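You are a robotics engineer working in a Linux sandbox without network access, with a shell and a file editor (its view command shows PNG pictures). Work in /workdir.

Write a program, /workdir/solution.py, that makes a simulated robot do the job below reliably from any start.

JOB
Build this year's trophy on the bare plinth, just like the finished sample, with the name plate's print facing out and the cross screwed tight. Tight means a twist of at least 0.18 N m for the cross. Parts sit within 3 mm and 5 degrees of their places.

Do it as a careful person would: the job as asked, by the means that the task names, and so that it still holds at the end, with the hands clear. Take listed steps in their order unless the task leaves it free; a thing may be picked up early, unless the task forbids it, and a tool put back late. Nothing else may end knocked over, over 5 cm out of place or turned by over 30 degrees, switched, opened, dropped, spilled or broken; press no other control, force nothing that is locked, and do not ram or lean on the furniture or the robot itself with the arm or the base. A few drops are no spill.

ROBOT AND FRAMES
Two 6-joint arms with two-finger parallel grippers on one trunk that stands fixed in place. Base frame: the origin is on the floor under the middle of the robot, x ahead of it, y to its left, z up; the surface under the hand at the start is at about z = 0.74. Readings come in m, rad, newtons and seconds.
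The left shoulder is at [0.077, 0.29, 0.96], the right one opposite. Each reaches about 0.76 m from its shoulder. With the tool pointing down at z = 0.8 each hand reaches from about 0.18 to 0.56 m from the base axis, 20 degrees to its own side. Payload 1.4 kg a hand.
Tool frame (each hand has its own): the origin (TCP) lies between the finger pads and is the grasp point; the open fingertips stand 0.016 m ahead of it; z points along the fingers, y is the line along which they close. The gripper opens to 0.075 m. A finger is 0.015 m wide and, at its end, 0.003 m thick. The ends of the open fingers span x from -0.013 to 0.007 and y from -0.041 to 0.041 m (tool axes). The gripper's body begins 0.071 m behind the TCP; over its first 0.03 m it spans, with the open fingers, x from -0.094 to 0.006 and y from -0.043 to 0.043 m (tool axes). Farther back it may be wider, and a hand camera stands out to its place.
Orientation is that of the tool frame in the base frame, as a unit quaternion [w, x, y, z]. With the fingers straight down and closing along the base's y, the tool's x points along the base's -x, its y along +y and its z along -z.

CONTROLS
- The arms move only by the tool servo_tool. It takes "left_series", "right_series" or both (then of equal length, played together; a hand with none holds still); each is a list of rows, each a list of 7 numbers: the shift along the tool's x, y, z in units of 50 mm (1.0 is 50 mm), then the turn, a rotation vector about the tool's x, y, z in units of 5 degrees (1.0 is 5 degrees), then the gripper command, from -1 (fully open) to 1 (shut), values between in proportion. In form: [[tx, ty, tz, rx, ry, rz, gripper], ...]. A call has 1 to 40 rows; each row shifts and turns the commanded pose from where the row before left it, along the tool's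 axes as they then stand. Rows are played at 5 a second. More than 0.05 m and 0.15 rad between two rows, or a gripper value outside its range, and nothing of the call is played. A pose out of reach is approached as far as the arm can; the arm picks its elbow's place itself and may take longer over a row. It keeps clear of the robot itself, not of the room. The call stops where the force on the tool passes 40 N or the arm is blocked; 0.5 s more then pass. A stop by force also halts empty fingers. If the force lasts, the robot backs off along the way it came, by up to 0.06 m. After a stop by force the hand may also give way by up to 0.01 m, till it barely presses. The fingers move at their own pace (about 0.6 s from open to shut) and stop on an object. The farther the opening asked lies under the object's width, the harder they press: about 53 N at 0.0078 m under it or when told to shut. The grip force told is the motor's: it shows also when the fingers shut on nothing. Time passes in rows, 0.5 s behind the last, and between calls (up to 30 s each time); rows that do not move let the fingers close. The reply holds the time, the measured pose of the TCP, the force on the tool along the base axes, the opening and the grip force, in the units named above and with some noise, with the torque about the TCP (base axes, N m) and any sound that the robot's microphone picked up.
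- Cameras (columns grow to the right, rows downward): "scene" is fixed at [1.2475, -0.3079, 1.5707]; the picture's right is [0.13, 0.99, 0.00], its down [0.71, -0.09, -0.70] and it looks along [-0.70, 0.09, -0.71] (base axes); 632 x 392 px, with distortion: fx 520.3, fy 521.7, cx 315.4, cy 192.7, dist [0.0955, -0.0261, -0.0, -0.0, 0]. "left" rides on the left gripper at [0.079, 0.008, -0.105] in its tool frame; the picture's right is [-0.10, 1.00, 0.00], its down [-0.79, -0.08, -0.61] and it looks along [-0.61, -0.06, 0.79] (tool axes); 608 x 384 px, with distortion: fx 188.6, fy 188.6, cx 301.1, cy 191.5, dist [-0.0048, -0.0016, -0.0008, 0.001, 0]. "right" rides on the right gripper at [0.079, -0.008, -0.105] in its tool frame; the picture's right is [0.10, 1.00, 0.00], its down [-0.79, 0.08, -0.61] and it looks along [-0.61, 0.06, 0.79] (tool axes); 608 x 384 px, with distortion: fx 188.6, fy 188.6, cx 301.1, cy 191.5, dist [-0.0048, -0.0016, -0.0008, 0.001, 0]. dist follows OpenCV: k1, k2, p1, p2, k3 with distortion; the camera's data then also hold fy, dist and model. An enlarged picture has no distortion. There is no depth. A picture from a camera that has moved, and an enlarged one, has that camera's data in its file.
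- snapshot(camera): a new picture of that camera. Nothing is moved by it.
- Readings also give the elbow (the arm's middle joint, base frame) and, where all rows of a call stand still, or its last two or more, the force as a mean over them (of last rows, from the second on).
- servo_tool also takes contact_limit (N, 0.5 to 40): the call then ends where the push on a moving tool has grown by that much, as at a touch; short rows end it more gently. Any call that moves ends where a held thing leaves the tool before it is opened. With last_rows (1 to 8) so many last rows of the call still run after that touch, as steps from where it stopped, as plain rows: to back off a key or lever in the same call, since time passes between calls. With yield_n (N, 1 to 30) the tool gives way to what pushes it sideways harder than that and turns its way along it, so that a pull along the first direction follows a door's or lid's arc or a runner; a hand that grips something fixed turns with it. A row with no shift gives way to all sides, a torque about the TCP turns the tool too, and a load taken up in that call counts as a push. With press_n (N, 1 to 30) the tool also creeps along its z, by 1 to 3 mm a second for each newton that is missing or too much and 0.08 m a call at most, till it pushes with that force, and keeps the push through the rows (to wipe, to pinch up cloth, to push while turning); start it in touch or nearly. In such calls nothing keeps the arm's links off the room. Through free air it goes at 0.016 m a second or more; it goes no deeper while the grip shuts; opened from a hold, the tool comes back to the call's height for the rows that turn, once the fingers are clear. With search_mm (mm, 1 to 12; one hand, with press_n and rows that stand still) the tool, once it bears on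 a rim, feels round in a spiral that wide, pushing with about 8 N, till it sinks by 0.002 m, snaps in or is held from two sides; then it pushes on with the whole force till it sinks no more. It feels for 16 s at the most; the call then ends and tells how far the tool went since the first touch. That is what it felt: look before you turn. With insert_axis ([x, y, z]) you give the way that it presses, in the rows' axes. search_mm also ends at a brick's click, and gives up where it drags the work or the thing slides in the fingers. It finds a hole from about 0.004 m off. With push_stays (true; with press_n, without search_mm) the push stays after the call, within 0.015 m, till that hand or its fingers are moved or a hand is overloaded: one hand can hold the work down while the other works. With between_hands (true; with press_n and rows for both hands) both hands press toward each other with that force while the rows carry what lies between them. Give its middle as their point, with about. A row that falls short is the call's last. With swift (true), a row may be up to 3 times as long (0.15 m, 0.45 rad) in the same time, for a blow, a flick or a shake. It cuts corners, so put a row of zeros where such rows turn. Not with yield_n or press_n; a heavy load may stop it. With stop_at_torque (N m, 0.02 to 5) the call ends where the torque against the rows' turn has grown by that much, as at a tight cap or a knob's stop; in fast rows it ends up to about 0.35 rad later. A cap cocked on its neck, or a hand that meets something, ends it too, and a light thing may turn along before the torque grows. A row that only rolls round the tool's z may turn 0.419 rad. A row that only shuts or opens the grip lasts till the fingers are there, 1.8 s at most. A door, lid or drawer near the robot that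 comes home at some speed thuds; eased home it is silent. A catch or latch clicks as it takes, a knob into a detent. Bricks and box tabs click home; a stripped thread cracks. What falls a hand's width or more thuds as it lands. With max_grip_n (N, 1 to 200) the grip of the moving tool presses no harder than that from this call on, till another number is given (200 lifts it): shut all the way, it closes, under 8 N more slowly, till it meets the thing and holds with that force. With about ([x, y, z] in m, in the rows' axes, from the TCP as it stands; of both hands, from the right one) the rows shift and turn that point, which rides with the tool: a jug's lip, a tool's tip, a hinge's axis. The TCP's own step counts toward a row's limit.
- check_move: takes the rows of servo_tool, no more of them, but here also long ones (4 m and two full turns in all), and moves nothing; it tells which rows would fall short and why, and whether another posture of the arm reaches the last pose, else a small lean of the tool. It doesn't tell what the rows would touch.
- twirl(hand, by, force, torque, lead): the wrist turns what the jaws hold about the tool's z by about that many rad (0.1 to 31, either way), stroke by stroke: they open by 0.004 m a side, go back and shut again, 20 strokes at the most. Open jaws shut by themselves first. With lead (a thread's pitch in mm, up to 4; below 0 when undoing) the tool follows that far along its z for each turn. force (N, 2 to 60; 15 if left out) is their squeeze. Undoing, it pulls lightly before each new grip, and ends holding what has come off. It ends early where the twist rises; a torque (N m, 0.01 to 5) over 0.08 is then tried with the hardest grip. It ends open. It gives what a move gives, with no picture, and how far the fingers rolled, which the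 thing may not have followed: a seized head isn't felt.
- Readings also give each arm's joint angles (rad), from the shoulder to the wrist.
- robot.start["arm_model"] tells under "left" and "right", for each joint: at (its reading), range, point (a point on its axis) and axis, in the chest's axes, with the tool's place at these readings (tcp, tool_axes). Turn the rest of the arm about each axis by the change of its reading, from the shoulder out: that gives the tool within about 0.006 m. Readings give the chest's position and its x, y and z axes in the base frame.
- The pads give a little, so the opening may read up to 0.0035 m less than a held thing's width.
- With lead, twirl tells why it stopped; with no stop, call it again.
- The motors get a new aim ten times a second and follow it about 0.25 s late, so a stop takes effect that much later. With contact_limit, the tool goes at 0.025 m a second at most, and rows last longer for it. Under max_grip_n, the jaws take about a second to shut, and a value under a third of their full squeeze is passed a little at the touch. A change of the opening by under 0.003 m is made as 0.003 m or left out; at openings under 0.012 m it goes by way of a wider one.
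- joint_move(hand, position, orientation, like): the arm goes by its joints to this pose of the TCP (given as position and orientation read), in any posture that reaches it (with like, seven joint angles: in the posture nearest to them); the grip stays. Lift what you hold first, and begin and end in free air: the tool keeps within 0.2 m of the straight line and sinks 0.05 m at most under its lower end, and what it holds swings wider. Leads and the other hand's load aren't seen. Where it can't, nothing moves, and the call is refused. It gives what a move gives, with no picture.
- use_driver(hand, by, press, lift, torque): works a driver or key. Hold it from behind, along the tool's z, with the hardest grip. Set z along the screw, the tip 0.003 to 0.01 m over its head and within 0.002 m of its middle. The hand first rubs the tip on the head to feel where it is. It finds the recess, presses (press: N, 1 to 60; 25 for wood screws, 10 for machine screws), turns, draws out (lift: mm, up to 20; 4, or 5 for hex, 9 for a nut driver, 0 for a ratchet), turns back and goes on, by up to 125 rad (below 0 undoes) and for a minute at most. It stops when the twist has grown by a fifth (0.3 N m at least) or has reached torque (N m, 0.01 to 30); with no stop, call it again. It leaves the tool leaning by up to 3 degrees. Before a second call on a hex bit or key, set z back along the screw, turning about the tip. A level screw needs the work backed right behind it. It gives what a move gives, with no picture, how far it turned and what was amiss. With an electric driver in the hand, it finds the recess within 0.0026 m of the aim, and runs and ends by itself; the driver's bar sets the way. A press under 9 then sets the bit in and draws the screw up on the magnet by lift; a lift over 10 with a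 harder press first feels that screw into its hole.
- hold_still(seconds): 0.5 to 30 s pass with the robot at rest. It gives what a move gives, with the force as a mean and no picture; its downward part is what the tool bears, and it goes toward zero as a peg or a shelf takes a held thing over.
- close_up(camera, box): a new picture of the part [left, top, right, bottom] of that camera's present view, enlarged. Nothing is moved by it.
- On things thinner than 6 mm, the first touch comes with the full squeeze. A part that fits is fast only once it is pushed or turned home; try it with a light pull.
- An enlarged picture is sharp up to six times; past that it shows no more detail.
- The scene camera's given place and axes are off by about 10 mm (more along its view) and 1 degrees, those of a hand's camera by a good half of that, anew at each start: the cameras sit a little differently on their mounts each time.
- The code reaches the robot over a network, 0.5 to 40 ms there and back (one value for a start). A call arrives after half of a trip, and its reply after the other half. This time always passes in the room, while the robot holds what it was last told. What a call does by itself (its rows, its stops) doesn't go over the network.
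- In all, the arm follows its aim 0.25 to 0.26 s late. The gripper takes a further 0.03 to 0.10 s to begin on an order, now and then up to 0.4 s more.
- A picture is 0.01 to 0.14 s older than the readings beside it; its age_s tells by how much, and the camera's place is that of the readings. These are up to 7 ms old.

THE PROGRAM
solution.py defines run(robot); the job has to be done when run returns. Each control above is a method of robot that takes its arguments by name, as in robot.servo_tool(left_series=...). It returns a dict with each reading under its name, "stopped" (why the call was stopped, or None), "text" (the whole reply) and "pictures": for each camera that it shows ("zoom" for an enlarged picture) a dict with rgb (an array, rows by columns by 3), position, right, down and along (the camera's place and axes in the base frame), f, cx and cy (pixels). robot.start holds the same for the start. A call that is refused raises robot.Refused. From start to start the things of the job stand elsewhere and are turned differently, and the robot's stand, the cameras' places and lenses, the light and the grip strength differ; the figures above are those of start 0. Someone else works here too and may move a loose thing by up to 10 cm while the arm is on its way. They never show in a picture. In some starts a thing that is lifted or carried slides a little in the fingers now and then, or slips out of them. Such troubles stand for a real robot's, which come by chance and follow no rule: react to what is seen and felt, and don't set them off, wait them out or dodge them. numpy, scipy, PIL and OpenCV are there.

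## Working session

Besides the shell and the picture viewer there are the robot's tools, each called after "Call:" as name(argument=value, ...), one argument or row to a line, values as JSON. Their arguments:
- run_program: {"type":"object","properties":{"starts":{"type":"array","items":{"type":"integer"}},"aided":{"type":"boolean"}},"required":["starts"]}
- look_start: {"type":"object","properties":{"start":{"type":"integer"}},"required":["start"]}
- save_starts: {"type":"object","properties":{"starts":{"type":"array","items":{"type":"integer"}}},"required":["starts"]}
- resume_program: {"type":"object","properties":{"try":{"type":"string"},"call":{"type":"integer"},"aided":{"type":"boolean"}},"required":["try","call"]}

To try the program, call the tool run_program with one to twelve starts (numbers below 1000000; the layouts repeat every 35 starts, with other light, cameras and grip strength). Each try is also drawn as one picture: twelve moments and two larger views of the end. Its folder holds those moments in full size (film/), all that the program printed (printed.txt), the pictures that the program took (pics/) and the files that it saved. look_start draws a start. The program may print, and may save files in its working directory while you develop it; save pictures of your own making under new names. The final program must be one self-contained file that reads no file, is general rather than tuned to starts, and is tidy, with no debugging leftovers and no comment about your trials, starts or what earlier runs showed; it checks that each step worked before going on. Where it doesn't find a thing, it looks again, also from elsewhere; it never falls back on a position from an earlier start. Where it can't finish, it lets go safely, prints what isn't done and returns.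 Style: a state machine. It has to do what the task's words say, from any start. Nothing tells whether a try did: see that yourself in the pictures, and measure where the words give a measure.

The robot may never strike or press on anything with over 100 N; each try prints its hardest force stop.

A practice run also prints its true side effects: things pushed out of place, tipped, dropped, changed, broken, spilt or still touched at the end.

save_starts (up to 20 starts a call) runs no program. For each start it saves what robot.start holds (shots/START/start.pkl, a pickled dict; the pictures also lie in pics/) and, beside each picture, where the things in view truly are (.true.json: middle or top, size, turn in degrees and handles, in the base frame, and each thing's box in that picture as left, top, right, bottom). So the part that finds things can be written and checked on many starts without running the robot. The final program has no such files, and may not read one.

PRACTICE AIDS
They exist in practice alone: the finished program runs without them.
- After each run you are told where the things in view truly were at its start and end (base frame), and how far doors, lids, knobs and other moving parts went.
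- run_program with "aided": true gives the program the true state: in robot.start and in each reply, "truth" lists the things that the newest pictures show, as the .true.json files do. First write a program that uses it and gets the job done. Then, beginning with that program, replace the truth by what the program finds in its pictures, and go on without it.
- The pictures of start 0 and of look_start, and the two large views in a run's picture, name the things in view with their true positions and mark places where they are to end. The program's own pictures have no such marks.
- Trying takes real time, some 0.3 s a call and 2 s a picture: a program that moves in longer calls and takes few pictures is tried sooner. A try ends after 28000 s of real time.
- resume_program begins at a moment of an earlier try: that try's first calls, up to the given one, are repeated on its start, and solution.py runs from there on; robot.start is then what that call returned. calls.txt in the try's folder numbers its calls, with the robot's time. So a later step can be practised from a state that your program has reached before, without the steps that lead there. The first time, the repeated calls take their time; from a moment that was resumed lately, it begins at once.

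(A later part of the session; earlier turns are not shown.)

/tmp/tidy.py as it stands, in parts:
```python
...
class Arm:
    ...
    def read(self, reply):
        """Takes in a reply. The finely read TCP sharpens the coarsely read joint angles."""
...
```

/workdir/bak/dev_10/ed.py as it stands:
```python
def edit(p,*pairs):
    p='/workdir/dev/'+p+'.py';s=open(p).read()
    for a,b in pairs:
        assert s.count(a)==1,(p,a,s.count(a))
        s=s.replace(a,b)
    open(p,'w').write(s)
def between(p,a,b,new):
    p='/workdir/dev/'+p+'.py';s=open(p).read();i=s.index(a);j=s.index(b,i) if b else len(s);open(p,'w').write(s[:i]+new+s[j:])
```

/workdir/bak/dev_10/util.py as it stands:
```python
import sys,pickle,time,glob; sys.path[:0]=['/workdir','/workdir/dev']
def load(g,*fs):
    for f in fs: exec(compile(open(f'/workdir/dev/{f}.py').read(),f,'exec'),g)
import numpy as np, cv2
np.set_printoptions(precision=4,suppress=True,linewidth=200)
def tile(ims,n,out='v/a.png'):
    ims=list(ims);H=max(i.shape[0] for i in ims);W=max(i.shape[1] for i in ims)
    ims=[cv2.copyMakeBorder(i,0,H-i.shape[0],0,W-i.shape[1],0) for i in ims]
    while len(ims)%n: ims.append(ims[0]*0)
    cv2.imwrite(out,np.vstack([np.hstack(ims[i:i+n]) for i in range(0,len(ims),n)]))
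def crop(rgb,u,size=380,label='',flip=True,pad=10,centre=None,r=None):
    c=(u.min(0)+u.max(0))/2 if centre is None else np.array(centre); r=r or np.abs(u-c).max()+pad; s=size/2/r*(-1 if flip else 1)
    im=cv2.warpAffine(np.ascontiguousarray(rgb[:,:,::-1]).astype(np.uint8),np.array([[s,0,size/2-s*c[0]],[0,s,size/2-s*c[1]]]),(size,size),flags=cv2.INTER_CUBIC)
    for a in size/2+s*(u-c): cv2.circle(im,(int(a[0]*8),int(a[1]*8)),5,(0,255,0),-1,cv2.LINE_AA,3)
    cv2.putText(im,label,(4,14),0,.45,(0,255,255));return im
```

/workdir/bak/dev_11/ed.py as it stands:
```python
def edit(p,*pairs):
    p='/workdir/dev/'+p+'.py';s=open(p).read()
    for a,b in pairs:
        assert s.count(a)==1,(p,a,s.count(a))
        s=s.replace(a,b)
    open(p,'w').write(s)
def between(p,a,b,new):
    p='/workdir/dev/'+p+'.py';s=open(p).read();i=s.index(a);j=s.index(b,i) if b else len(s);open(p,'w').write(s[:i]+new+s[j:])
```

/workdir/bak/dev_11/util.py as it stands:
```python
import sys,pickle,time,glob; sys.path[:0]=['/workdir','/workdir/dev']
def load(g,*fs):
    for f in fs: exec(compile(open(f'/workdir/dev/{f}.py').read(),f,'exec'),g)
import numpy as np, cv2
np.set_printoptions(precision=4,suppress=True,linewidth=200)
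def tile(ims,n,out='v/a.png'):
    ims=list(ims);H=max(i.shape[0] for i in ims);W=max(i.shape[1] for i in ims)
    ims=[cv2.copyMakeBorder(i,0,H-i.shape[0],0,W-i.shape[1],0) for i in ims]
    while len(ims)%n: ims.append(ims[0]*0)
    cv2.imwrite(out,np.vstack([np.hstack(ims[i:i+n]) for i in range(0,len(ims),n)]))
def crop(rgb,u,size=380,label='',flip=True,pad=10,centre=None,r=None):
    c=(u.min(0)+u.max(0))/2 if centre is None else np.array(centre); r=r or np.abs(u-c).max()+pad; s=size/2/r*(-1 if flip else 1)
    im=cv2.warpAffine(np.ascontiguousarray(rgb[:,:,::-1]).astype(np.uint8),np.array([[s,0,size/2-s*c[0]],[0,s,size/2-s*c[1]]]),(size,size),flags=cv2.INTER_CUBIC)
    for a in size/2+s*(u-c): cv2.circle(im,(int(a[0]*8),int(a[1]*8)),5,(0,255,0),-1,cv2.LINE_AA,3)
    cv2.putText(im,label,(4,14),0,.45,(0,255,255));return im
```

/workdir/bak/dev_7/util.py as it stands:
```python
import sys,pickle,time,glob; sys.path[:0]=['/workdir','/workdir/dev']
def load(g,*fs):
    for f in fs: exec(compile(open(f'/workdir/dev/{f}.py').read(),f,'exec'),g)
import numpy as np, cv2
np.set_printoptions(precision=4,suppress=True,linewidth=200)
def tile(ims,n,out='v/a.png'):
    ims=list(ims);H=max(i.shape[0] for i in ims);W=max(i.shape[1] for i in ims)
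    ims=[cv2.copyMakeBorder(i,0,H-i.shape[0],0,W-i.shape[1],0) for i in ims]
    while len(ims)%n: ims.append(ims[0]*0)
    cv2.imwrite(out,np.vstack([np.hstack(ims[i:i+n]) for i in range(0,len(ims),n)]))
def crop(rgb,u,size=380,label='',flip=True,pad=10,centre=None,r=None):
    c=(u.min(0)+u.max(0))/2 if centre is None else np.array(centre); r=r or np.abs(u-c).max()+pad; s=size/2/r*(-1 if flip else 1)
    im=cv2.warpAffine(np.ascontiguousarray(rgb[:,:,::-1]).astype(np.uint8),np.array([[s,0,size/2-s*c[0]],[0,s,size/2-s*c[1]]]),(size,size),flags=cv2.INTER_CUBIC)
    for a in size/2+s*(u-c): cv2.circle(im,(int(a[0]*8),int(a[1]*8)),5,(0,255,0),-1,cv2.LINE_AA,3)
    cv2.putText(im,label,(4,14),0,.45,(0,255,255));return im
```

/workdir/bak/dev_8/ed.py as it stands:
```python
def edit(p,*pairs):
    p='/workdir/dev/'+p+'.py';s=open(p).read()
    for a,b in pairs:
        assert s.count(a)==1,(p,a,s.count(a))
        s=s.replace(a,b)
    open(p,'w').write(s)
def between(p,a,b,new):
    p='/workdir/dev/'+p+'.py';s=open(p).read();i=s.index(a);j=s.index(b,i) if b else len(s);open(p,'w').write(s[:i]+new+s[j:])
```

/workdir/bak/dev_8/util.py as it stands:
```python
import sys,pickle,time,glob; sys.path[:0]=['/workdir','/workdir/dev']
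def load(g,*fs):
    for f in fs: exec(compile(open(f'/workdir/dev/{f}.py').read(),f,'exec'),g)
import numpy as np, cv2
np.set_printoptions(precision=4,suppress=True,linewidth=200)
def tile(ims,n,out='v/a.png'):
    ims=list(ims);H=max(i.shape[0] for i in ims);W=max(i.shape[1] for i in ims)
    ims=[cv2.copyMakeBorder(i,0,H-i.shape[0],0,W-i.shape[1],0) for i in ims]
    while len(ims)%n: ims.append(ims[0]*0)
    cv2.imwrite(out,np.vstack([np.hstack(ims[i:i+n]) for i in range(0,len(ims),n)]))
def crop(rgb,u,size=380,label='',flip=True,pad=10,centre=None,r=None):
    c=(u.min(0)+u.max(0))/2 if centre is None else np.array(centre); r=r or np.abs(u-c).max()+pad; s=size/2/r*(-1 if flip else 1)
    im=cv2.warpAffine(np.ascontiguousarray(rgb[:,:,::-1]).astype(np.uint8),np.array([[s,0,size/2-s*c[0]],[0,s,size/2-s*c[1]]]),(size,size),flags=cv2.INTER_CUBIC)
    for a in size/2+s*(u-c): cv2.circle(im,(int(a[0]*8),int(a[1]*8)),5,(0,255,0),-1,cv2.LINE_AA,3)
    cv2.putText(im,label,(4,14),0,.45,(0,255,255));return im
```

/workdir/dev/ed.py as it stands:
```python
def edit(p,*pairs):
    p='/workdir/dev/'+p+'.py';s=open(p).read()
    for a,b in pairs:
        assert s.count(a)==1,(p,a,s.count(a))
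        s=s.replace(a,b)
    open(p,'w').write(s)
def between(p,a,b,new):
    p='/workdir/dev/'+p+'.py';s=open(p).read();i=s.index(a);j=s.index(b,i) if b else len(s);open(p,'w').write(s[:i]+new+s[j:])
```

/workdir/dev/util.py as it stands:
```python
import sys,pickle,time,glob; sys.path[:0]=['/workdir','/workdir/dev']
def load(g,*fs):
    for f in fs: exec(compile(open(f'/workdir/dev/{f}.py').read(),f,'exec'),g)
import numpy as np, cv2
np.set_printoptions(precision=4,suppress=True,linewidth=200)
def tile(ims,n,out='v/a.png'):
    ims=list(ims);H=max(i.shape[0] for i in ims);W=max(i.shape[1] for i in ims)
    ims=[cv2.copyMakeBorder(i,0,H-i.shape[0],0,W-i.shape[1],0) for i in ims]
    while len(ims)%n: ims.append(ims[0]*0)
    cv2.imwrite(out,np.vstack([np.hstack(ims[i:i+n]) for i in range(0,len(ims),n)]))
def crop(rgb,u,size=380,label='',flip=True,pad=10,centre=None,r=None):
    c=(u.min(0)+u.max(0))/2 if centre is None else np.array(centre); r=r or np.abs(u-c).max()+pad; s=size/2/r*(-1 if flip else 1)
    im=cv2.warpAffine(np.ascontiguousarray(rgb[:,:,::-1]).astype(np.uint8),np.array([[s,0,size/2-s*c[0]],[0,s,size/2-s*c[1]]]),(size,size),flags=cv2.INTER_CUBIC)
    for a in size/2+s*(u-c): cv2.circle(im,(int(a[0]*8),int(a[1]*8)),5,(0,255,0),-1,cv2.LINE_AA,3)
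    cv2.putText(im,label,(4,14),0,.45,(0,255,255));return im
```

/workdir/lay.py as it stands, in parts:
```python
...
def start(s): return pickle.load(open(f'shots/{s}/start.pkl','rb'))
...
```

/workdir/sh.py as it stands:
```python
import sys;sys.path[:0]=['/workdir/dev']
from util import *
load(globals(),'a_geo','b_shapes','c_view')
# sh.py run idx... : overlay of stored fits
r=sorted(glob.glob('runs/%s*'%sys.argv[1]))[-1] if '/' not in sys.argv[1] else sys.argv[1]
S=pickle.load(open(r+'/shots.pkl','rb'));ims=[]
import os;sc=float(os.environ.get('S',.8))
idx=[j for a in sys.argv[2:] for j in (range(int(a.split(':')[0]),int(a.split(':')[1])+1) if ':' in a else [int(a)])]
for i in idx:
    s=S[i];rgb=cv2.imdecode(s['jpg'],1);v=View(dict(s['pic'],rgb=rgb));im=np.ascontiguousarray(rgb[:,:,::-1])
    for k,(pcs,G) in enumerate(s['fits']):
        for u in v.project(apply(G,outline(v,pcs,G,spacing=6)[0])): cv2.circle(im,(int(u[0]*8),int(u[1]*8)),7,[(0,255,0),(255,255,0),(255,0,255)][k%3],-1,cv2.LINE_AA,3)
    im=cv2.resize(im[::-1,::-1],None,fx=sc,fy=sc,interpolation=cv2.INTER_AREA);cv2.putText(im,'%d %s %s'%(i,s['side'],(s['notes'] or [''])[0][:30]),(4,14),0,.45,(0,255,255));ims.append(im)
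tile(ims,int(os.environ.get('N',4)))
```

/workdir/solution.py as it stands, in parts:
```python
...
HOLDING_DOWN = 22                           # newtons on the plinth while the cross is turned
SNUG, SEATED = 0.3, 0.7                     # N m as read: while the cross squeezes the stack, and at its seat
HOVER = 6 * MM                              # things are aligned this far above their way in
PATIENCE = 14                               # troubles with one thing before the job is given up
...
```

Call:
run_program(
  starts=[386,387,390,391,393,394,395,400,416,417,418,419],
)

```text
start 386: the program ran to its end; ended at 1455 s after 973 calls; force stops 0; side effects: none; picture: runs/069_start386/film.png
truly, at the start (base frame, m): round foot middle [0.336, -0.229, 0.747], turned 10.0 degrees; large ring middle [0.239, -0.11, 0.745], turned -56.0 degrees; cone middle [0.274, 0.227, 0.753], turned 137.0 degrees; medium ring middle [0.553, -0.033, 0.745], turned 83.0 degrees; stem middle [0.251, 0.115, 0.757], turned 72.0 degrees; small ring middle [0.399, 0.208, 0.745], turned -176.0 degrees; collar middle [0.532, 0.142, 0.747], turned 3.0 degrees; neck middle [0.449, -0.253, 0.747], turned -14.0 degrees; crown middle [0.468, 0.121, 0.756], turned 98.0 degrees; name plate middle [0.534, -0.293, 0.76], turned -98.0 degrees; cross middle [0.262, -0.228, 0.748], turned 128.0 degrees; bare plinth middle [0.37, -0.01, 0.84], turned -90.0 degrees; plate holder middle [0.534, -0.293, 0.746], turned -98.0 degrees; sample sign middle [0.603, 0.28, 0.76], turned -90.0 degrees; finished trophy middle [0.676, 0.052, 0.857], turned -122.0 degrees
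truly, at the end (base frame, m): round foot middle [0.378, -0.01, 0.777], turned 98.0 degrees; large ring middle [0.378, -0.01, 0.789], turned -138.0 degrees; cone middle [0.378, -0.01, 0.807], turned 110.0 degrees; medium ring middle [0.378, -0.01, 0.824], turned 50.0 degrees; stem middle [0.378, -0.011, 0.846], turned 112.0 degrees; small ring middle [0.378, -0.01, 0.868], turned 149.0 degrees; collar middle [0.379, -0.01, 0.88], turned -44.0 degrees; neck middle [0.378, -0.01, 0.894], turned 13.0 degrees; crown middle [0.378, -0.01, 0.917], turned 68.0 degrees; name plate middle [0.319, -0.009, 0.778], turned -90.0 degrees; cross middle [0.378, -0.01, 0.952], turned -18.0 degrees; plate holder middle [0.534, -0.293, 0.746], turned -98.0 degrees; bare plinth middle [0.37, -0.01, 0.84], turned -90.0 degrees
The trophy is built and its cross is tight.
real time 3049

start 387: the program ran to its end; ended at 1410 s after 924 calls; force stops 0; side effects: none; picture: runs/069_start387/film.png
truly, at the start (base frame, m): round foot middle [0.671, -0.304, 0.747], turned 148.0 degrees; large ring middle [0.478, 0.058, 0.745], turned -112.0 degrees; cone middle [0.307, 0.002, 0.753], turned 90.0 degrees; medium ring middle [0.306, -0.3, 0.745], turned 102.0 degrees; stem middle [0.68, -0.097, 0.757], turned -68.0 degrees; small ring middle [0.419, 0.245, 0.745], turned 46.0 degrees; collar middle [0.59, 0.001, 0.747], turned -140.0 degrees; neck middle [0.492, -0.23, 0.747], turned -172.0 degrees; crown middle [0.395, 0.009, 0.756], turned -68.0 degrees; name plate middle [0.512, -0.309, 0.76], turned -107.0 degrees; cross middle [0.385, -0.275, 0.748], turned 33.0 degrees; bare plinth middle [0.47, -0.11, 0.84], turned -90.0 degrees; plate holder middle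 [0.512, -0.309, 0.746], turned -107.0 degrees; finished trophy middle [0.714, 0.026, 0.857], turned -83.0 degrees; sample sign middle [0.703, 0.18, 0.76], turned -90.0 degrees
truly, at the end (base frame, m): round foot middle [0.478, -0.11, 0.777], turned 167.0 degrees; large ring middle [0.479, -0.11, 0.789], turned -128.0 degrees; cone middle [0.478, -0.11, 0.807], turned 95.0 degrees; medium ring middle [0.478, -0.11, 0.824], turned -178.0 degrees; stem middle [0.478, -0.11, 0.846], turned -66.0 degrees; small ring middle [0.479, -0.11, 0.868], turned 4.0 degrees; collar middle [0.479, -0.11, 0.88], turned -158.0 degrees; neck middle [0.478, -0.11, 0.894], turned -133.0 degrees; crown middle [0.478, -0.11, 0.917], turned -81.0 degrees; name plate middle [0.418, -0.11, 0.778], turned -90.0 degrees; cross middle [0.478, -0.11, 0.952], turned -38.0 degrees; plate holder middle [0.512, -0.309, 0.746], turned -107.0 degrees; bare plinth middle [0.47, -0.11, 0.84], turned -90.0 degrees
The trophy is built and its cross is tight.
real time 2945

start 390: the program ran to its end; ended at 1415 s after 929 calls; force stops 0; side effects: none; picture: runs/069_start390/film.png
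truly, at the start (base frame, m): round foot middle [0.35, 0.109, 0.747], turned -147.0 degrees; large ring middle [0.368, -0.129, 0.745], turned -47.0 degrees; cone middle [0.442, 0.235, 0.753], turned -132.0 degrees; medium ring middle [0.506, 0.128, 0.745], turned -101.0 degrees; stem middle [0.468, -0.219, 0.757], turned 68.0 degrees; small ring middle [0.575, 0.062, 0.745], turned -11.0 degrees; collar middle [0.344, 0.199, 0.747], turned -23.0 degrees; neck middle [0.291, -0.164, 0.747], turned 66.0 degrees; crown middle [0.517, -0.136, 0.756], turned 73.0 degrees; name plate middle [0.665, -0.217, 0.76], turned -115.0 degrees; cross middle [0.45, -0.131, 0.748], turned 101.0 degrees; bare plinth middle [0.47, -0.01, 0.84], turned -90.0 degrees
truly, at the end (base frame, m): round foot middle [0.478, -0.01, 0.777], turned -143.0 degrees; large ring middle [0.478, -0.01, 0.789], turned -37.0 degrees; cone middle [0.478, -0.01, 0.807], turned -162.0 degrees; medium ring middle [0.478, -0.01, 0.824], turned -120.0 degrees; stem middle [0.479, -0.01, 0.846], turned 87.0 degrees; small ring middle [0.478, -0.01, 0.868], turned 17.0 degrees; collar middle [0.478, -0.01, 0.88], turned -33.0 degrees; neck middle [0.479, -0.01, 0.894], turned 31.0 degrees; crown middle [0.479, -0.01, 0.917], turned 75.0 degrees; name plate middle [0.418, -0.009, 0.778], turned -90.0 degrees; cross middle [0.478, -0.01, 0.952], turned -25.0 degrees
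The trophy is built and its cross is tight.
real time 3050

start 391: the program ran to its end; ended at 1446 s after 972 calls; force stops 0; side effects: none; picture: runs/069_start391/film.png
truly, at the start (base frame, m): round foot middle [0.598, -0.325, 0.747], turned 161.0 degrees; large ring middle [0.353, -0.191, 0.745], turned 164.0 degrees; cone middle [0.351, 0.044, 0.753], turned -79.0 degrees; medium ring middle [0.444, -0.193, 0.745], turned 180.0 degrees; stem middle [0.288, -0.205, 0.757], turned -34.0 degrees; small ring middle [0.498, 0.102, 0.745], turned -65.0 degrees; collar middle [0.574, 0.094, 0.747], turned 122.0 degrees; neck middle [0.255, -0.094, 0.747], turned 90.0 degrees; crown middle [0.269, 0.2, 0.756], turned -123.0 degrees; name plate middle [0.459, -0.367, 0.76], turned -66.0 degrees; cross middle [0.575, -0.18, 0.748], turned 162.0 degrees; bare plinth middle [0.42, -0.06, 0.84], turned -90.0 degrees; plate holder middle [0.459, -0.367, 0.746], turned -66.0 degrees; sample sign middle [0.653, 0.23, 0.76], turned -90.0 degrees; finished trophy middle [0.718, 0.03, 0.857], turned -65.0 degrees
truly, at the end (base frame, m): round foot middle [0.428, -0.06, 0.777], turned -163.0 degrees; large ring middle [0.428, -0.06, 0.789], turned 161.0 degrees; cone middle [0.428, -0.06, 0.807], turned -83.0 degrees; medium ring middle [0.429, -0.06, 0.824], turned 174.0 degrees; stem middle [0.428, -0.06, 0.846], turned -74.0 degrees; small ring middle [0.428, -0.061, 0.868], turned -85.0 degrees; collar middle [0.429, -0.06, 0.88], turned 94.0 degrees; neck middle [0.428, -0.06, 0.894], turned 40.0 degrees; crown middle [0.428, -0.061, 0.917], turned -107.0 degrees; name plate middle [0.368, -0.06, 0.778], turned -90.0 degrees;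 cross middle [0.428, -0.06, 0.952], turned -26.0 degrees; plate holder middle [0.459, -0.367, 0.746], turned -66.0 degrees; bare plinth middle [0.42, -0.06, 0.84], turned -90.0 degrees
The trophy is built and its cross is tight.
real time 3043

start 393: the program ran to its end; ended at 1434 s after 929 calls; force stops 0; side effects: none; picture: runs/069_start393/film.png
truly, at the start (base frame, m): round foot middle [0.277, 0.048, 0.747], turned -111.0 degrees; large ring middle [0.559, 0.088, 0.745], turned 10.0 degrees; cone middle [0.365, 0.2, 0.753], turned -3.0 degrees; medium ring middle [0.338, -0.258, 0.745], turned -6.0 degrees; stem middle [0.4, -0.208, 0.757], turned 57.0 degrees; small ring middle [0.353, 0.314, 0.745], turned -58.0 degrees; collar middle [0.358, -0.078, 0.747], turned 101.0 degrees; neck middle [0.353, 0.146, 0.747], turned -50.0 degrees; crown middle [0.405, 0.388, 0.756], turned 153.0 degrees; name plate middle [0.615, -0.217, 0.76], turned -69.0 degrees; cross middle [0.423, 0.177, 0.748], turned 3.0 degrees; bare plinth middle [0.42, 0.04, 0.84], turned -90.0 degrees; sample sign middle [0.653, 0.33, 0.76], turned -90.0 degrees; plate holder middle [0.615, -0.217, 0.746], turned -69.0 degrees
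truly, at the end (base frame, m): round foot middle [0.428, 0.04, 0.777], turned -70.0 degrees; large ring middle [0.428, 0.04, 0.789], turned -1.0 degrees; cone middle [0.428, 0.04, 0.807], turned -23.0 degrees; medium ring middle [0.428, 0.04, 0.824], turned -6.0 degrees; stem middle [0.429, 0.04, 0.846], turned 75.0 degrees; small ring middle [0.429, 0.04, 0.868], turned -132.0 degrees; collar middle [0.428, 0.04, 0.88], turned 100.0 degrees; neck middle [0.428, 0.039, 0.894], turned -50.0 degrees; crown middle [0.428, 0.039, 0.917], turned 93.0 degrees; name plate middle [0.368, 0.041, 0.778], turned -90.0 degrees; cross middle [0.428, 0.04, 0.952], turned -98.0 degrees; bare plinth middle [0.42, 0.04, 0.84], turned -90.0 degrees
The trophy is built and its cross is tight.
real time 3200

start 394: the program ran to its end; ended at 1686 s after 1113 calls; force stops 0; side effects: none; picture: runs/069_start394/film.png
truly, at the start (base frame, m): round foot middle [0.42, -0.374, 0.747], turned 60.0 degrees; large ring middle [0.394, 0.187, 0.745], turned 98.0 degrees; cone middle [0.635, 0.214, 0.753], turned -137.0 degrees; medium ring middle [0.452, -0.216, 0.745], turned 100.0 degrees; stem middle [0.565, -0.32, 0.757], turned -58.0 degrees; small ring middle [0.497, 0.18, 0.745], turned 136.0 degrees; collar middle [0.419, 0.028, 0.747], turned -165.0 degrees; neck middle [0.718, -0.257, 0.747], turned -28.0 degrees; crown middle [0.608, 0.284, 0.756], turned 14.0 degrees; name plate middle [0.551, -0.194, 0.76], turned -99.0 degrees; cross middle [0.554, -0.401, 0.748], turned 165.0 degrees
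truly, at the end (base frame, m): round foot middle [0.578, -0.01, 0.777], turned 100.0 degrees; large ring middle [0.578, -0.01, 0.789], turned 90.0 degrees; cone middle [0.578, -0.01, 0.807], turned -175.0 degrees; medium ring middle [0.579, -0.01, 0.824], turned 114.0 degrees; stem middle [0.578, -0.01, 0.846], turned -31.0 degrees; small ring middle [0.579, -0.01, 0.868], turned 94.0 degrees; collar middle [0.579, -0.01, 0.88], turned -164.0 degrees; neck middle [0.578, -0.01, 0.894], turned -12.0 degrees; crown middle [0.578, -0.01, 0.917], turned -24.0 degrees; name plate middle [0.518, -0.01, 0.778], turned -90.0 degrees; cross middle [0.578, -0.01, 0.952], turned -32.0 degrees; plate holder middle [0.551, -0.194, 0.746], turned -99.0 degrees
Trouble in SWEEP: no hand can get at the large ring
The trophy is built and its cross is tight.
real time 3193

start 395: the program ran to its end; ended at 1519 s after 1005 calls; force stops 0; side effects: none; picture: runs/069_start395/film.png
truly, at the start (base frame, m): round foot middle [0.487, -0.119, 0.747], turned 8.0 degrees; large ring middle [0.585, -0.019, 0.745], turned 72.0 degrees; cone middle [0.357, 0.175, 0.753], turned 94.0 degrees; medium ring middle [0.563, -0.335, 0.745], turned 57.0 degrees; stem middle [0.593, -0.113, 0.757], turned -168.0 degrees; small ring middle [0.416, 0.328, 0.745], turned -59.0 degrees; collar middle [0.638, 0.271, 0.747], turned 93.0 degrees; neck middle [0.323, -0.089, 0.747], turned 36.0 degrees; crown middle [0.335, -0.011, 0.756], turned 158.0 degrees; name plate middle [0.462, -0.271, 0.76], turned -81.0 degrees; cross middle [0.61, 0.177, 0.748], turned -150.0 degrees; bare plinth middle [0.47, 0.09, 0.84], turned -90.0 degrees; plate holder middle [0.462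, -0.271, 0.746], turned -81.0 degrees
truly, at the end (base frame, m): round foot middle [0.478, 0.09, 0.777], turned 28.0 degrees; large ring middle [0.478, 0.09, 0.789], turned 71.0 degrees; cone middle [0.478, 0.09, 0.807], turned 89.0 degrees; medium ring middle [0.479, 0.09, 0.824], turned 101.0 degrees; stem middle [0.479, 0.09, 0.846], turned -141.0 degrees; small ring middle [0.478, 0.09, 0.868], turned -95.0 degrees; collar middle [0.478, 0.09, 0.88], turned 63.0 degrees; neck middle [0.479, 0.09, 0.894], turned 18.0 degrees; crown middle [0.478, 0.09, 0.917], turned 145.0 degrees; name plate middle [0.418, 0.091, 0.778], turned -90.0 degrees; cross middle [0.478, 0.09, 0.952], turned -15.0 degrees; plate holder middle [0.463, -0.271, 0.746], turned -81.0 degrees; bare plinth middle [0.47, 0.09, 0.84], turned -90.0 degrees
The trophy is built and its cross is tight.
real time 3109

start 400: the program ran to its end; ended at 1564 s after 1030 calls; force stops 0; side effects: none; picture: runs/069_start400/film.png
truly, at the start (base frame, m): round foot middle [0.402, -0.38, 0.747], turned -31.0 degrees; large ring middle [0.497, -0.073, 0.745], turned -100.0 degrees; cone middle [0.236, 0.08, 0.753], turned 116.0 degrees; medium ring middle [0.182, -0.044, 0.745], turned -115.0 degrees; stem middle [0.413, -0.194, 0.757], turned 121.0 degrees; small ring middle [0.304, 0.167, 0.745], turned 59.0 degrees; collar middle [0.362, 0.186, 0.747], turned 149.0 degrees; neck middle [0.266, -0.209, 0.747], turned -107.0 degrees; crown middle [0.302, 0.319, 0.756], turned 9.0 degrees; name plate middle [0.522, -0.225, 0.76], turned -64.0 degrees; cross middle [0.325, -0.114, 0.748], turned -94.0 degrees; bare plinth middle [0.37, 0.04, 0.84], turned -90.0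 degrees; plate holder middle [0.522, -0.225, 0.746], turned -64.0 degrees; finished trophy middle [0.654, 0.147, 0.857], turned -115.0 degrees; sample sign middle [0.603, 0.33, 0.76], turned -90.0 degrees
truly, at the end (base frame, m): round foot middle [0.378, 0.04, 0.777], turned 28.0 degrees; large ring middle [0.378, 0.04, 0.789], turned -81.0 degrees; cone middle [0.378, 0.04, 0.807], turned 171.0 degrees; medium ring middle [0.378, 0.04, 0.824], turned -42.0 degrees; stem middle [0.379, 0.04, 0.846], turned 148.0 degrees; small ring middle [0.379, 0.04, 0.868], turned 39.0 degrees; collar middle [0.378, 0.04, 0.88], turned 125.0 degrees; neck middle [0.379, 0.04, 0.894], turned -136.0 degrees; crown middle [0.379, 0.039, 0.917], turned 19.0 degrees; name plate middle [0.318, 0.041, 0.778], turned -90.0 degrees; cross middle [0.378, 0.04, 0.952], turned -19.0 degrees; plate holder middle [0.522, -0.225, 0.746], turned -63.0 degrees; bare plinth middle [0.37, 0.04, 0.84], turned -90.0 degrees
The trophy is built and its cross is tight.
real time 3709

start 416: the program ran to its end; ended at 1529 s after 993 calls; force stops 0; side effects: none; picture: runs/069_start416/film.png
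truly, at the start (base frame, m): round foot middle [0.485, -0.288, 0.747], turned 157.0 degrees; large ring middle [0.297, -0.227, 0.745], turned 73.0 degrees; cone middle [0.258, 0.097, 0.753], turned 151.0 degrees; medium ring middle [0.608, -0.002, 0.745], turned -14.0 degrees; stem middle [0.521, -0.163, 0.757], turned -64.0 degrees; small ring middle [0.29, 0.176, 0.745], turned -167.0 degrees; collar middle [0.4, 0.108, 0.747], turned 118.0 degrees; neck middle [0.272, -0.087, 0.747], turned -178.0 degrees; crown middle [0.212, 0.007, 0.756], turned 128.0 degrees; name plate middle [0.584, -0.38, 0.76], turned -119.0 degrees; cross middle [0.531, 0.075, 0.748], turned 36.0 degrees; bare plinth middle [0.42, -0.06, 0.84], turned -90.0 degrees; sample sign middle [0.653, 0.23, 0.76], turned -90.0 degrees; plate holder middle [0.584, -0.38, 0.746], turned -119.0 degrees
truly, at the end (base frame, m): round foot middle [0.428, -0.06, 0.777], turned 177.0 degrees; large ring middle [0.428, -0.061, 0.789], turned 42.0 degrees; cone middle [0.428, -0.06, 0.807], turned 179.0 degrees; medium ring middle [0.428, -0.06, 0.824], turned -37.0 degrees; stem middle [0.429, -0.06, 0.846], turned -140.0 degrees; small ring middle [0.428, -0.061, 0.868], turned -156.0 degrees; collar middle [0.428, -0.061, 0.88], turned 98.0 degrees; neck middle [0.429, -0.06, 0.894], turned 135.0 degrees; crown middle [0.428, -0.061, 0.917], turned -132.0 degrees; name plate middle [0.368, -0.059, 0.778], turned -90.0 degrees; cross middle [0.428, -0.06, 0.952], turned -112.0 degrees; bare plinth middle [0.42, -0.06, 0.84], turned -90.0 degrees
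   ! 119 stopped in row 11 (right hand): the held thing left the tool; the commanded pose is now the measured one []
Trouble in INSERT_PLATE: the right arm was stopped (stopped in row 11 (right hand): the held thing left the tool; the commanded pose is now the measured one)
Trouble in PICK: the right arm cannot reach that far
The trophy is built and its cross is tight.
real time 3069

start 417: the program ran to its end; ended at 1476 s after 987 calls; force stops 0; side effects: none; picture: runs/069_start417/film.png
truly, at the start (base frame, m): round foot middle [0.402, -0.218, 0.747], turned 129.0 degrees; large ring middle [0.37, -0.121, 0.745], turned -139.0 degrees; cone middle [0.39, 0.239, 0.753], turned -124.0 degrees; medium ring middle [0.491, -0.198, 0.745], turned -143.0 degrees; stem middle [0.297, -0.361, 0.757], turned 76.0 degrees; small ring middle [0.462, 0.162, 0.745], turned -133.0 degrees; collar middle [0.518, 0.115, 0.747], turned -25.0 degrees; neck middle [0.611, -0.068, 0.747], turned -112.0 degrees; crown middle [0.521, 0.197, 0.756], turned 33.0 degrees; name plate middle [0.58, -0.336, 0.76], turned -85.0 degrees; cross middle [0.331, -0.026, 0.748], turned -130.0 degrees; bare plinth middle [0.47, -0.01, 0.84], turned -90.0 degrees; plate holder middle [0.58, -0.336, 0.746], turned -85.0 degrees
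truly, at the end (base frame, m): round foot middle [0.478, -0.01, 0.777], turned 140.0 degrees; large ring middle [0.478, -0.01, 0.789], turned -135.0 degrees; cone middle [0.479, -0.011, 0.807], turned -150.0 degrees; medium ring middle [0.479, -0.01, 0.824], turned -103.0 degrees; stem middle [0.479, -0.01, 0.846], turned 164.0 degrees; small ring middle [0.478, -0.011, 0.868], turned -152.0 degrees; collar middle [0.478, -0.011, 0.88], turned -62.0 degrees; neck middle [0.478, -0.011, 0.894], turned -109.0 degrees; crown middle [0.478, -0.011, 0.917], turned -1.0 degrees; name plate middle [0.418, -0.009, 0.778], turned -90.0 degrees; cross middle [0.478, -0.01, 0.952], turned -27.0 degrees
   ! 323 stopped in row 6 (right hand): the held thing left the tool; the commanded pose is now the measured one []
Trouble in THREAD: the right arm was stopped (stopped in row 6 (right hand): the held thing left the tool; the commanded pose is now the measured one)
The trophy is built and its cross is tight.
real time 3065

start 418: the program ran to its end; ended at 1528 s after 1008 calls; force stops 0; side effects: none; picture: runs/069_start418/film.png
truly, at the start (base frame, m): round foot middle [0.397, -0.152, 0.747], turned 106.0 degrees; large ring middle [0.393, 0.479, 0.745], turned -104.0 degrees; cone middle [0.36, 0.105, 0.753], turned 134.0 degrees; medium ring middle [0.362, 0.279, 0.745], turned -76.0 degrees; stem middle [0.569, 0.134, 0.757], turned 22.0 degrees; small ring middle [0.294, 0.232, 0.745], turned 141.0 degrees; collar middle [0.511, 0.26, 0.747], turned 115.0 degrees; neck middle [0.681, -0.072, 0.747], turned 151.0 degrees; crown middle [0.511, 0.343, 0.756], turned -67.0 degrees; name plate middle [0.507, -0.114, 0.76], turned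 -79.0 degrees; cross middle [0.389, -0.026, 0.748], turned 121.0 degrees; bare plinth middle [0.47, 0.09, 0.84], turned -90.0 degrees; plate holder middle [0.507, -0.114, 0.746], turned -79.0 degrees
truly, at the end (base frame, m): round foot middle [0.478, 0.09, 0.777], turned 123.0 degrees; large ring middle [0.479, 0.09, 0.789], turned -160.0 degrees; cone middle [0.478, 0.09, 0.807], turned 138.0 degrees; medium ring middle [0.478, 0.09, 0.824], turned -87.0 degrees; stem middle [0.479, 0.09, 0.846], turned 24.0 degrees; small ring middle [0.479, 0.09, 0.868], turned 170.0 degrees; collar middle [0.479, 0.09, 0.88], turned 87.0 degrees; neck middle [0.478, 0.09, 0.894], turned 178.0 degrees; crown middle [0.478, 0.09, 0.917], turned -109.0 degrees; name plate middle [0.418, 0.091, 0.778], turned -90.0 degrees; cross middle [0.478, 0.09, 0.952], turned -17.0 degrees; bare plinth middle [0.47, 0.09, 0.84], turned -90.0 degrees; plate holder middle [0.506, -0.114, 0.746], turned -79.0 degrees
Trouble in PICK: the fingers did not close on the neck
The trophy is built and its cross is tight.
real time 3081

start 419: the program ran to its end; ended at 1423 s after 950 calls; force stops 0; side effects: none; picture: runs/069_start419/film.png
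truly, at the start (base frame, m): round foot middle [0.265, -0.218, 0.747], turned 121.0 degrees; large ring middle [0.355, 0.223, 0.745], turned -14.0 degrees; cone middle [0.338, 0.131, 0.753], turned -74.0 degrees; medium ring middle [0.68, -0.347, 0.745], turned -17.0 degrees; stem middle [0.616, -0.199, 0.757], turned 118.0 degrees; small ring middle [0.394, 0.008, 0.745], turned 133.0 degrees; collar middle [0.461, -0.001, 0.747], turned 38.0 degrees; neck middle [0.44, -0.329, 0.747], turned -19.0 degrees; crown middle [0.454, -0.268, 0.756], turned -147.0 degrees; name plate middle [0.413, -0.442, 0.76], turned -80.0 degrees; cross middle [0.297, -0.394, 0.748], turned 161.0 degrees; bare plinth middle [0.42, -0.11, 0.84], turned -90.0 degrees; plate holder middle [0.413, -0.442, 0.746], turned -80.0 degrees; finished trophy middle [0.652, -0.07, 0.857], turned -65.0 degrees
truly, at the end (base frame, m): round foot middle [0.428, -0.11, 0.777], turned 62.0 degrees; large ring middle [0.428, -0.11, 0.789], turned -47.0 degrees; cone middle [0.428, -0.11, 0.807], turned -93.0 degrees; medium ring middle [0.429, -0.11, 0.824], turned 11.0 degrees; stem middle [0.429, -0.11, 0.846], turned 130.0 degrees; small ring middle [0.429, -0.11, 0.868], turned 121.0 degrees; collar middle [0.429, -0.11, 0.88], turned 35.0 degrees; neck middle [0.428, -0.111, 0.894], turned 5.0 degrees; crown middle [0.428, -0.111, 0.917], turned -133.0 degrees; name plate middle [0.368, -0.11, 0.778], turned -90.0 degrees; cross middle [0.428, -0.11, 0.952], turned -34.0 degrees; plate holder middle [0.413, -0.443, 0.746], turned -80.0 degrees; bare plinth middle [0.42, -0.11, 0.84], turned -90.0 degrees
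The trophy is built and its cross is tight.
real time 3020
```

```bash
cd /workdir && cat > dev/t80.py <<'E'
import re,glob,ast
end={386:-18,387:-38,390:-25,391:-26,393:-98,394:-32,395:-15,400:-19,416:-112,417:-27,418:-17,419:-34}
for s,y in end.items():
    L=open('/workdir/runs/069_start%d/log.txt'%s).read()
    fy=float(re.findall(r'first yaw (\S+) (\S+)',L)[-1][0])
    l=re.findall(r' stroke (.*)',L)[-1]
    a=ast.literal_eval(l[l.index('[['):l.index(']]')+2])
    print(s,'short of 4.5 turns: %.0f'%((y-fy+90)%180-90),'twist',a[0][-6:],'open',a[1][-4:],'squeeze,grip',l[l.index(']]')+2:].split()[:2], '| pressed',re.findall(r'pressed.*\] (\[.*\])',L)[-1])
E
python3 dev/t80.py; for r in runs/069_*; do grep -h "in place name plate" $r/log.txt | tail -1; done; grep -n -B22 -A14 "TROUBLE" runs/069_start394/log.txt | sed 's/  */ /g' | cut -c1-170
```

```text
386 short of 4.5 turns: -0 twist [0.51, 0.48, 0.51, 0.53, 0.55, 0.8] open [0.0, 0.0, 0.4, 0.7] squeeze,grip ['95.21', '54.00'] | pressed [-0.8  1.4 12.8]
387 short of 4.5 turns: -2 twist [0.52, 0.5, 0.51, 0.54, 0.55, 0.72] open [0.2, 0.2, 0.2, 0.6] squeeze,grip ['75.39', '56.70'] | pressed [ 0.2  0.2 12.9]
390 short of 4.5 turns: 1 twist [0.52, 0.51, 0.53, 0.52, 0.67, 0.74] open [0.2, 0.2, 0.2, 0.5] squeeze,grip ['103.80', '51.30'] | pressed [-0.2 -0.5 10.7]
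391 short of 4.5 turns: 2 twist [0.49, 0.48, 0.5, 0.47, 0.58, 0.71] open [0.2, 0.2, 0.3, 0.6] squeeze,grip ['87.40', '53.10'] | pressed [-1.6  0.3 15.7]
393 short of 4.5 turns: -3 twist [0.51, 0.53, 0.54, 0.52, 0.64, 0.78] open [0.2, 0.2, 0.2, 0.7] squeeze,grip ['95.29', '53.30'] | pressed [ 0.4  0.7 10.3]
394 short of 4.5 turns: -1 twist [0.44, 0.48, 0.49, 0.47, 0.52, 0.75] open [0.0, 0.0, 0.0, 0.0] squeeze,grip ['88.91', '51.10'] | pressed [ 0.6  0.6 13.2]
395 short of 4.5 turns: 3 twist [0.47, 0.5, 0.52, 0.48, 0.55, 0.78] open [0.0, 0.0, 0.0, 0.4] squeeze,grip ['107.18', '59.90'] | pressed [ 0.3 -0.8 13.6]
400 short of 4.5 turns: -5 twist [0.4, 0.41, 0.4, 0.41, 0.42, 0.73] open [0.0, 0.0, 0.0, 0.1] squeeze,grip ['61.91', '53.60'] | pressed [-1.4 -0.3 14.1]
416 short of 4.5 turns: 3 twist [0.39, 0.36, 0.37, 0.4, 0.56, 0.71] open [0.2, 0.2, 0.2, 0.4] squeeze,grip ['77.54', '54.90'] | pressed [-1.8  0.4 16.4]
417 short of 4.5 turns: -2 twist [0.5, 0.51, 0.54, 0.55, 0.54, 0.77] open [0.3, 0.3, 0.3, 0.3] squeeze,grip ['93.13', '58.30'] | pressed [ 0.2  0.7 10.4]
418 short of 4.5 turns: 1 twist [0.5, 0.51, 0.53, 0.51, 0.65, 0.84] open [0.0, 0.0, 0.0, 0.3] squeeze,grip ['70.89', '55.20'] | pressed [-0.3 -0.6 13. ]
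419 short of 4.5 turns: 1 twist [0.49, 0.54, 0.54, 0.52, 0.68, 0.8] open [0.3, 0.3, 0.3, 0.3] squeeze,grip ['101.27', '53.70'] | pressed [-0.4 -1.  11.4]
969[240] in place name plate [-0.6  0.8 -0.  -0.6 33.   0.3]
920[215] in place name plate [ -0.   -0.2  -0.    0.  -20.8   0. ]
925[218] in place name plate [ 0.   0.6  0.  -0.9 -5.2 -1.5]
968[232] in place name plate [-0.   0.3 -0.  -0.1 -1.4 -0.9]
925[230] in place name plate [-0.   0.8 -0.  -0.3 -8.5 -0.8]
1103[268] in place name plate [ 0.  -0.3 -0.1  0.7  8.9  2.4]
995[228] in place name plate [ 0.  -0.1  0.   0.2  5.1  0.8]
1026[262] in place name plate [ 0.   0.6  0.  -0.5  1.8 -0.7]
989[242] in place name plate [-0.   0.  -0.   0.5 -0.9 -3.2]
983[231] in place name plate [ 0.   0.2 -0.   0.6  4.5  1.2]
1004[248] in place name plate [ -0.    0.3  -0.    0.1 -10.2   0.1]
940[227] in place name plate [ 0.1  0.3  0.  -0.1 25.2  0.7]
85-153[53] plinth 0.96 [-1.99 1.77 -1.8 0.98 1.72 -0.79]
86-157[55] sight [4.2 1. ] 18.10 tilt [-0.3 0.2] 0.87 0.91 [ 0. -0. -0. -2. -0. -3.] 0.98 0.95 [ 3. 4. 1. 12. 4. 8.] 
87-164[55] settle [ 0.1 -0.1 0.4 -0.1 -0.1 -0. ]
88-166[57] sight [-0.5 0.7] 5.24 tilt [-0.4 -0.7] 0.92 0.99 [-0. 0. -0. 1. -0. -5.] 0.99 1.00 [ 3. 5. 1. 8. 3. 14.] 
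89-167[57] settle [ 0.4 -0.4 0.3 -0.1 0.1 -0.2]
90-169[59] sight [ 0.2 -0.5] 5.40 tilt [-0.6 -0.2] 0.93 0.97 [-0. 0. 0. -0. 0. -3.] 1.00 1.00 [ 2. 4. 1. 5. 6. 10.] 
91-173[61] sight [ 0.1 -0.4] -8.40 tilt [0.7 0.5] 0.95 0.98 [-0. 0. 0. 1. 0. -1.] 1.00 1.00 [ 3. 4. 1. 3. 8. -3.] 
92-173[61] lower 108 of 160.60
93-178[61] == VERIFY round foot
94-179[62] plinth 0.98 [-3.12 1.95 -2.44 2.71 4.66 -2.98]
95-180[63] measure round foot 0.94 0.89 [-0.9 1.2 1.4 -1.7 -0.2 26.1]
96-180[63] in place round foot [-0.9 1.2 1.4 -1.7 -0.2 26.1]
97-180[63] == CHOOSE round foot
98-180[63] == PICK large ring
99-180[63] pick large ring left 45.00 -18.50 1.18 0.06 up [0. 0. 1.] at [0.4 0.19 0.74] pad [-0. 0. 7.45]
100-186[64] gone large ring
101-190[68] identify [('large ring', 0.8), ('medium ring', 0.47)]
102-192[70] identify [('cross', 0.28), ('holder', 0.25)]
103-192[70] clutter [0.44 0.11 0.77 0.03 0.04 0.97 0. ]
104-192[70] == CHOOSE large ring
105-192[70] == PICK large ring
106-192[70] == SWEEP large ring
107:192[70] TROUBLE no hand can get at the large ring
108-192[70] == RECOVER large ring
109-198[70] == CHOOSE large ring
110-206[72] fallen large ring 1.78 [1.78, 1.77, 1.78, 1.77] [0.44 0.12 0.74] [-0. -0. 1.]
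111-206[72] survey left [0.25 0.27 1.11] 1211.00 10 
112-206[72] == PICK large ring
113-206[72] pick large ring right 45.00 47.96 1.79 0.06 up [-0. -0. 1.] at [0.44 0.12 0.74] pad [-0. -0. 7.45]
114-213[74] measure large ring 0.99 0.90 [-1.3 -2.5 -1.3 0.4 -2.6 0.2]
115-216[75] measure large ring 0.99 0.73 [ 0.6 -0.7 -0.1 0.3 -3.9 0.9]
116-217[75] settle [ 0.3 0.6 -0.1 0.1 0.1 0.3]
117-218[75] closed 45.20 45.96
118-220[75] == ROUTE large ring
119-221[76] measure large ring 0.97 0.74 [ 0.1 0.2 0.5 2.2 -1.3 0.5]
120-221[76] == THREAD large ring
121-224[77] measure large ring 0.98 0.75 [ 0. 0.1 0. 0.9 -0.8 0.8]
```

```bash
cd /workdir && grep -h "in slot\|in place name" runs/069_start386/log.txt; grep -n "def fit_in_slot" -A32 dev/*.py | cut -c1-190; S=1 N=2 python3 sh.py runs/069_start386 239:240
```

```text
165[64] in slot [0.99 0.82 0.25 0.99 0.19]
165[64] in place name plate [ 0.   0.6  0.  -0.2  9.  -0.4]
969[240] in slot [0.81 0.79 0.12 0.94 0.2 ]
969[240] in place name plate [-0.6  0.8 -0.  -0.6 33.   0.3]
dev/f_find.py:154:def fit_in_slot(view, goal, covers):
dev/f_find.py-155-    """The plate's pose in the camera's frame, from that of its place: it stands upright, leans, or has one end on the rim."""
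dev/f_find.py-156-    changes = [np.zeros(6)] + [change for side in (-1, 1) for change in ((-0.0005 * side, 0, 0, 0, 0.11 * side, 0),
dev/f_find.py-157-                                                                         (0, 0.0045 * side, 0.0045, 0.13 * side, 0, 0))]
dev/f_find.py-158-    fits = [Fit([(view, PLATE.pieces, None, covers)], nudged(goal, change), (0.0003, 0.0015, 0.0003, 0.005, 0.04, 0.008), (-7, -5, -3, -2))
dev/f_find.py-159-            for change in changes]
dev/f_find.py-160-    note('in slot',np.array([f.support for f in fits]))
dev/f_find.py-161-    return max(fits, key=lambda fit: fit.support + 0.08 * (fit is fits[0]))
dev/f_find.py-162-
dev/f_find.py-163-
dev/f_find.py-164-def fit_hand(view, guess, opening, shape, hold, covers):
dev/f_find.py-165-    """The other arm's tool pose in the camera's frame, from the joint outline of its fingers and what they hold."""
dev/f_find.py-166-    pieces, load = fingers(opening)[:6], [apply(hold, piece) for piece in shape.pieces]
dev/f_find.py-167-    _, aimed = sighted(view, [(load + pieces, "dark"), (load, shape.material)], guess, 0.012 / np.linalg.norm(guess[:3, 3]))
dev/f_find.py-168-    starts = [guess, shifted(guess, (aimed - guess)[:3, 3])]
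dev/f_find.py-169-    return max((Fit([(view, pieces + load, None, covers)], start, [0.005] * 3 + [0.02] * 3, (-16, -12, -8, -5, -3)) for start in starts),
dev/f_find.py-170-               key=lambda fit: fit.support)
dev/f_find.py-171-
dev/f_find.py-172-
dev/f_find.py-173-def patches(view, least):
dev/f_find.py-174-    """The patches of yellow and white on the table, with their holes filled."""
dev/f_find.py-175-    return blobs(filled(grown(grown(view.maps["yellow"] + view.maps["white"] > 0.5, 1), -1) & view.over_table), least)
dev/f_find.py-176-
dev/f_find.py-177-
dev/f_find.py-178-def overlap(mask, patch, occupied):
dev/f_find.py-179-    """How well a silhouette matches a patch; it may also reach over other occupied pixels."""
dev/f_find.py-180-    return np.count_nonzero(mask & occupied) / max(np.count_nonzero(mask | patch), 1)
dev/f_find.py-181-
dev/f_find.py-182-
dev/f_find.py-183-def laid_over(view, patch, occupied, shape, rest, floor):
dev/f_find.py-184-    """Moves a resting pose over a floor to where its silhouette covers a patch. Returns how well it does, and that pose."""
dev/f_find.py-185-    into, height = inverse(view.camera), floor + apply(rest, shape.middle)[2]
dev/f_find.py-186-    place = view.on_plane(centroid(patch), height)
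```

View /workdir/v/a.png

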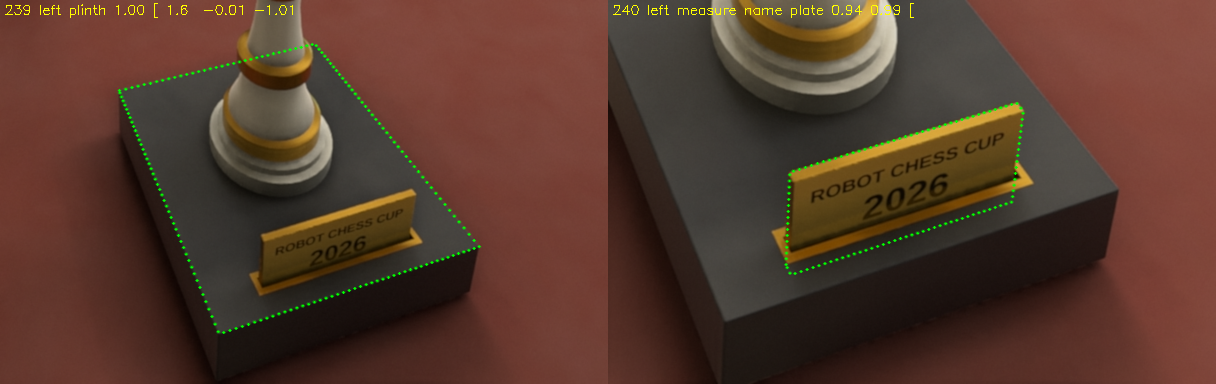

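```bash
cd /workdir/dev && cat > t75.py <<'E'
from ed import *
edit('i_job',('''SNUG, SEATED = 0.3, 0.7                     # N m as read: while the cross squeezes the stack, and at its seat
''','''SNUG, SEATED = 0.3, 0.7                     # N m as read: the cross squeezes the stack, or is at its seat (0.18 is asked)
'''))
E
python3 t75.py && cd .. && python3 build.py && python3 -m py_compile solution.py && rm -rf __pycache__ && cp solution.py bak/final_1.py && sed -n 1,24p solution.py && grep -n "open(\|pickle\|truth\|imwrite\|print(" solution.py; python3 - <<'E'
import re,ast,io,tokenize
s=open('/workdir/solution.py').read()
c=[(t.start[0],t.string) for t in tokenize.generate_tokens(io.StringIO(s).readline) if t.type==tokenize.COMMENT or t.type==tokenize.STRING and t.string.startswith('"""')]
for n,t in c:
    if re.search(r'\b(starts?|runs?|trials?|tr(y|ies|ied)|layouts?|earlier|debug|TODO|test|found that|showed)\b',t,re.I): print(n,t[:200])
E
```

```text
unused: []
undefined: set()
long: [] lines 2622
suspect: []
"""Builds the trophy: the name plate into its slot, nine turned parts on to the rod, and the cross screwed tight.

The arms are soft and their readings are off, so each arm is first calibrated against the plinth, and every
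fine move is measured with the hand cameras by fitting the known shapes of the things to edges in the pictures.
The class Job, at the end, is the state machine.
"""

from collections import Counter, namedtuple
from contextlib import suppress
from enum import Enum, auto
from functools import cached_property

import cv2
import numpy as np
from scipy.optimize import least_squares
from scipy.spatial import ConvexHull
from scipy.spatial.distance import cdist
from scipy.spatial.transform import Rotation

MM = 0.001
DEG = np.pi / 180
UP = np.array([0.0, 0.0, 1.0])


1317:def footprint(points):
1328:    return footprint(points)
1399:        found = {"table": self.room()[0], "plinth": footprint(apply(self.plinth, PLINTH_POINTS))}
1401:            found["holder"] = footprint(apply(self.loose["holder"], HOLDER))
1409:                found += [footprint(apply(plinth, PLINTH_POINTS))] * (plinth is self.sample or "plinth" not in without)
1905:        bench.add_clutter(footprint(spread + height * UP))
1954:    def read_print(self, name):
2076:                print("Trouble in %s: %s" % (self.state.name, trouble))
2120:        self.lookout.read_print(self.name)
2617:        print("Not done: " + "; ".join(undone) if undone else "The trophy is built and its cross is tight.")
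989 """The tool's pose in its camera's frame, tried from several distances."""
2138 # what has failed is tried in other ways
```

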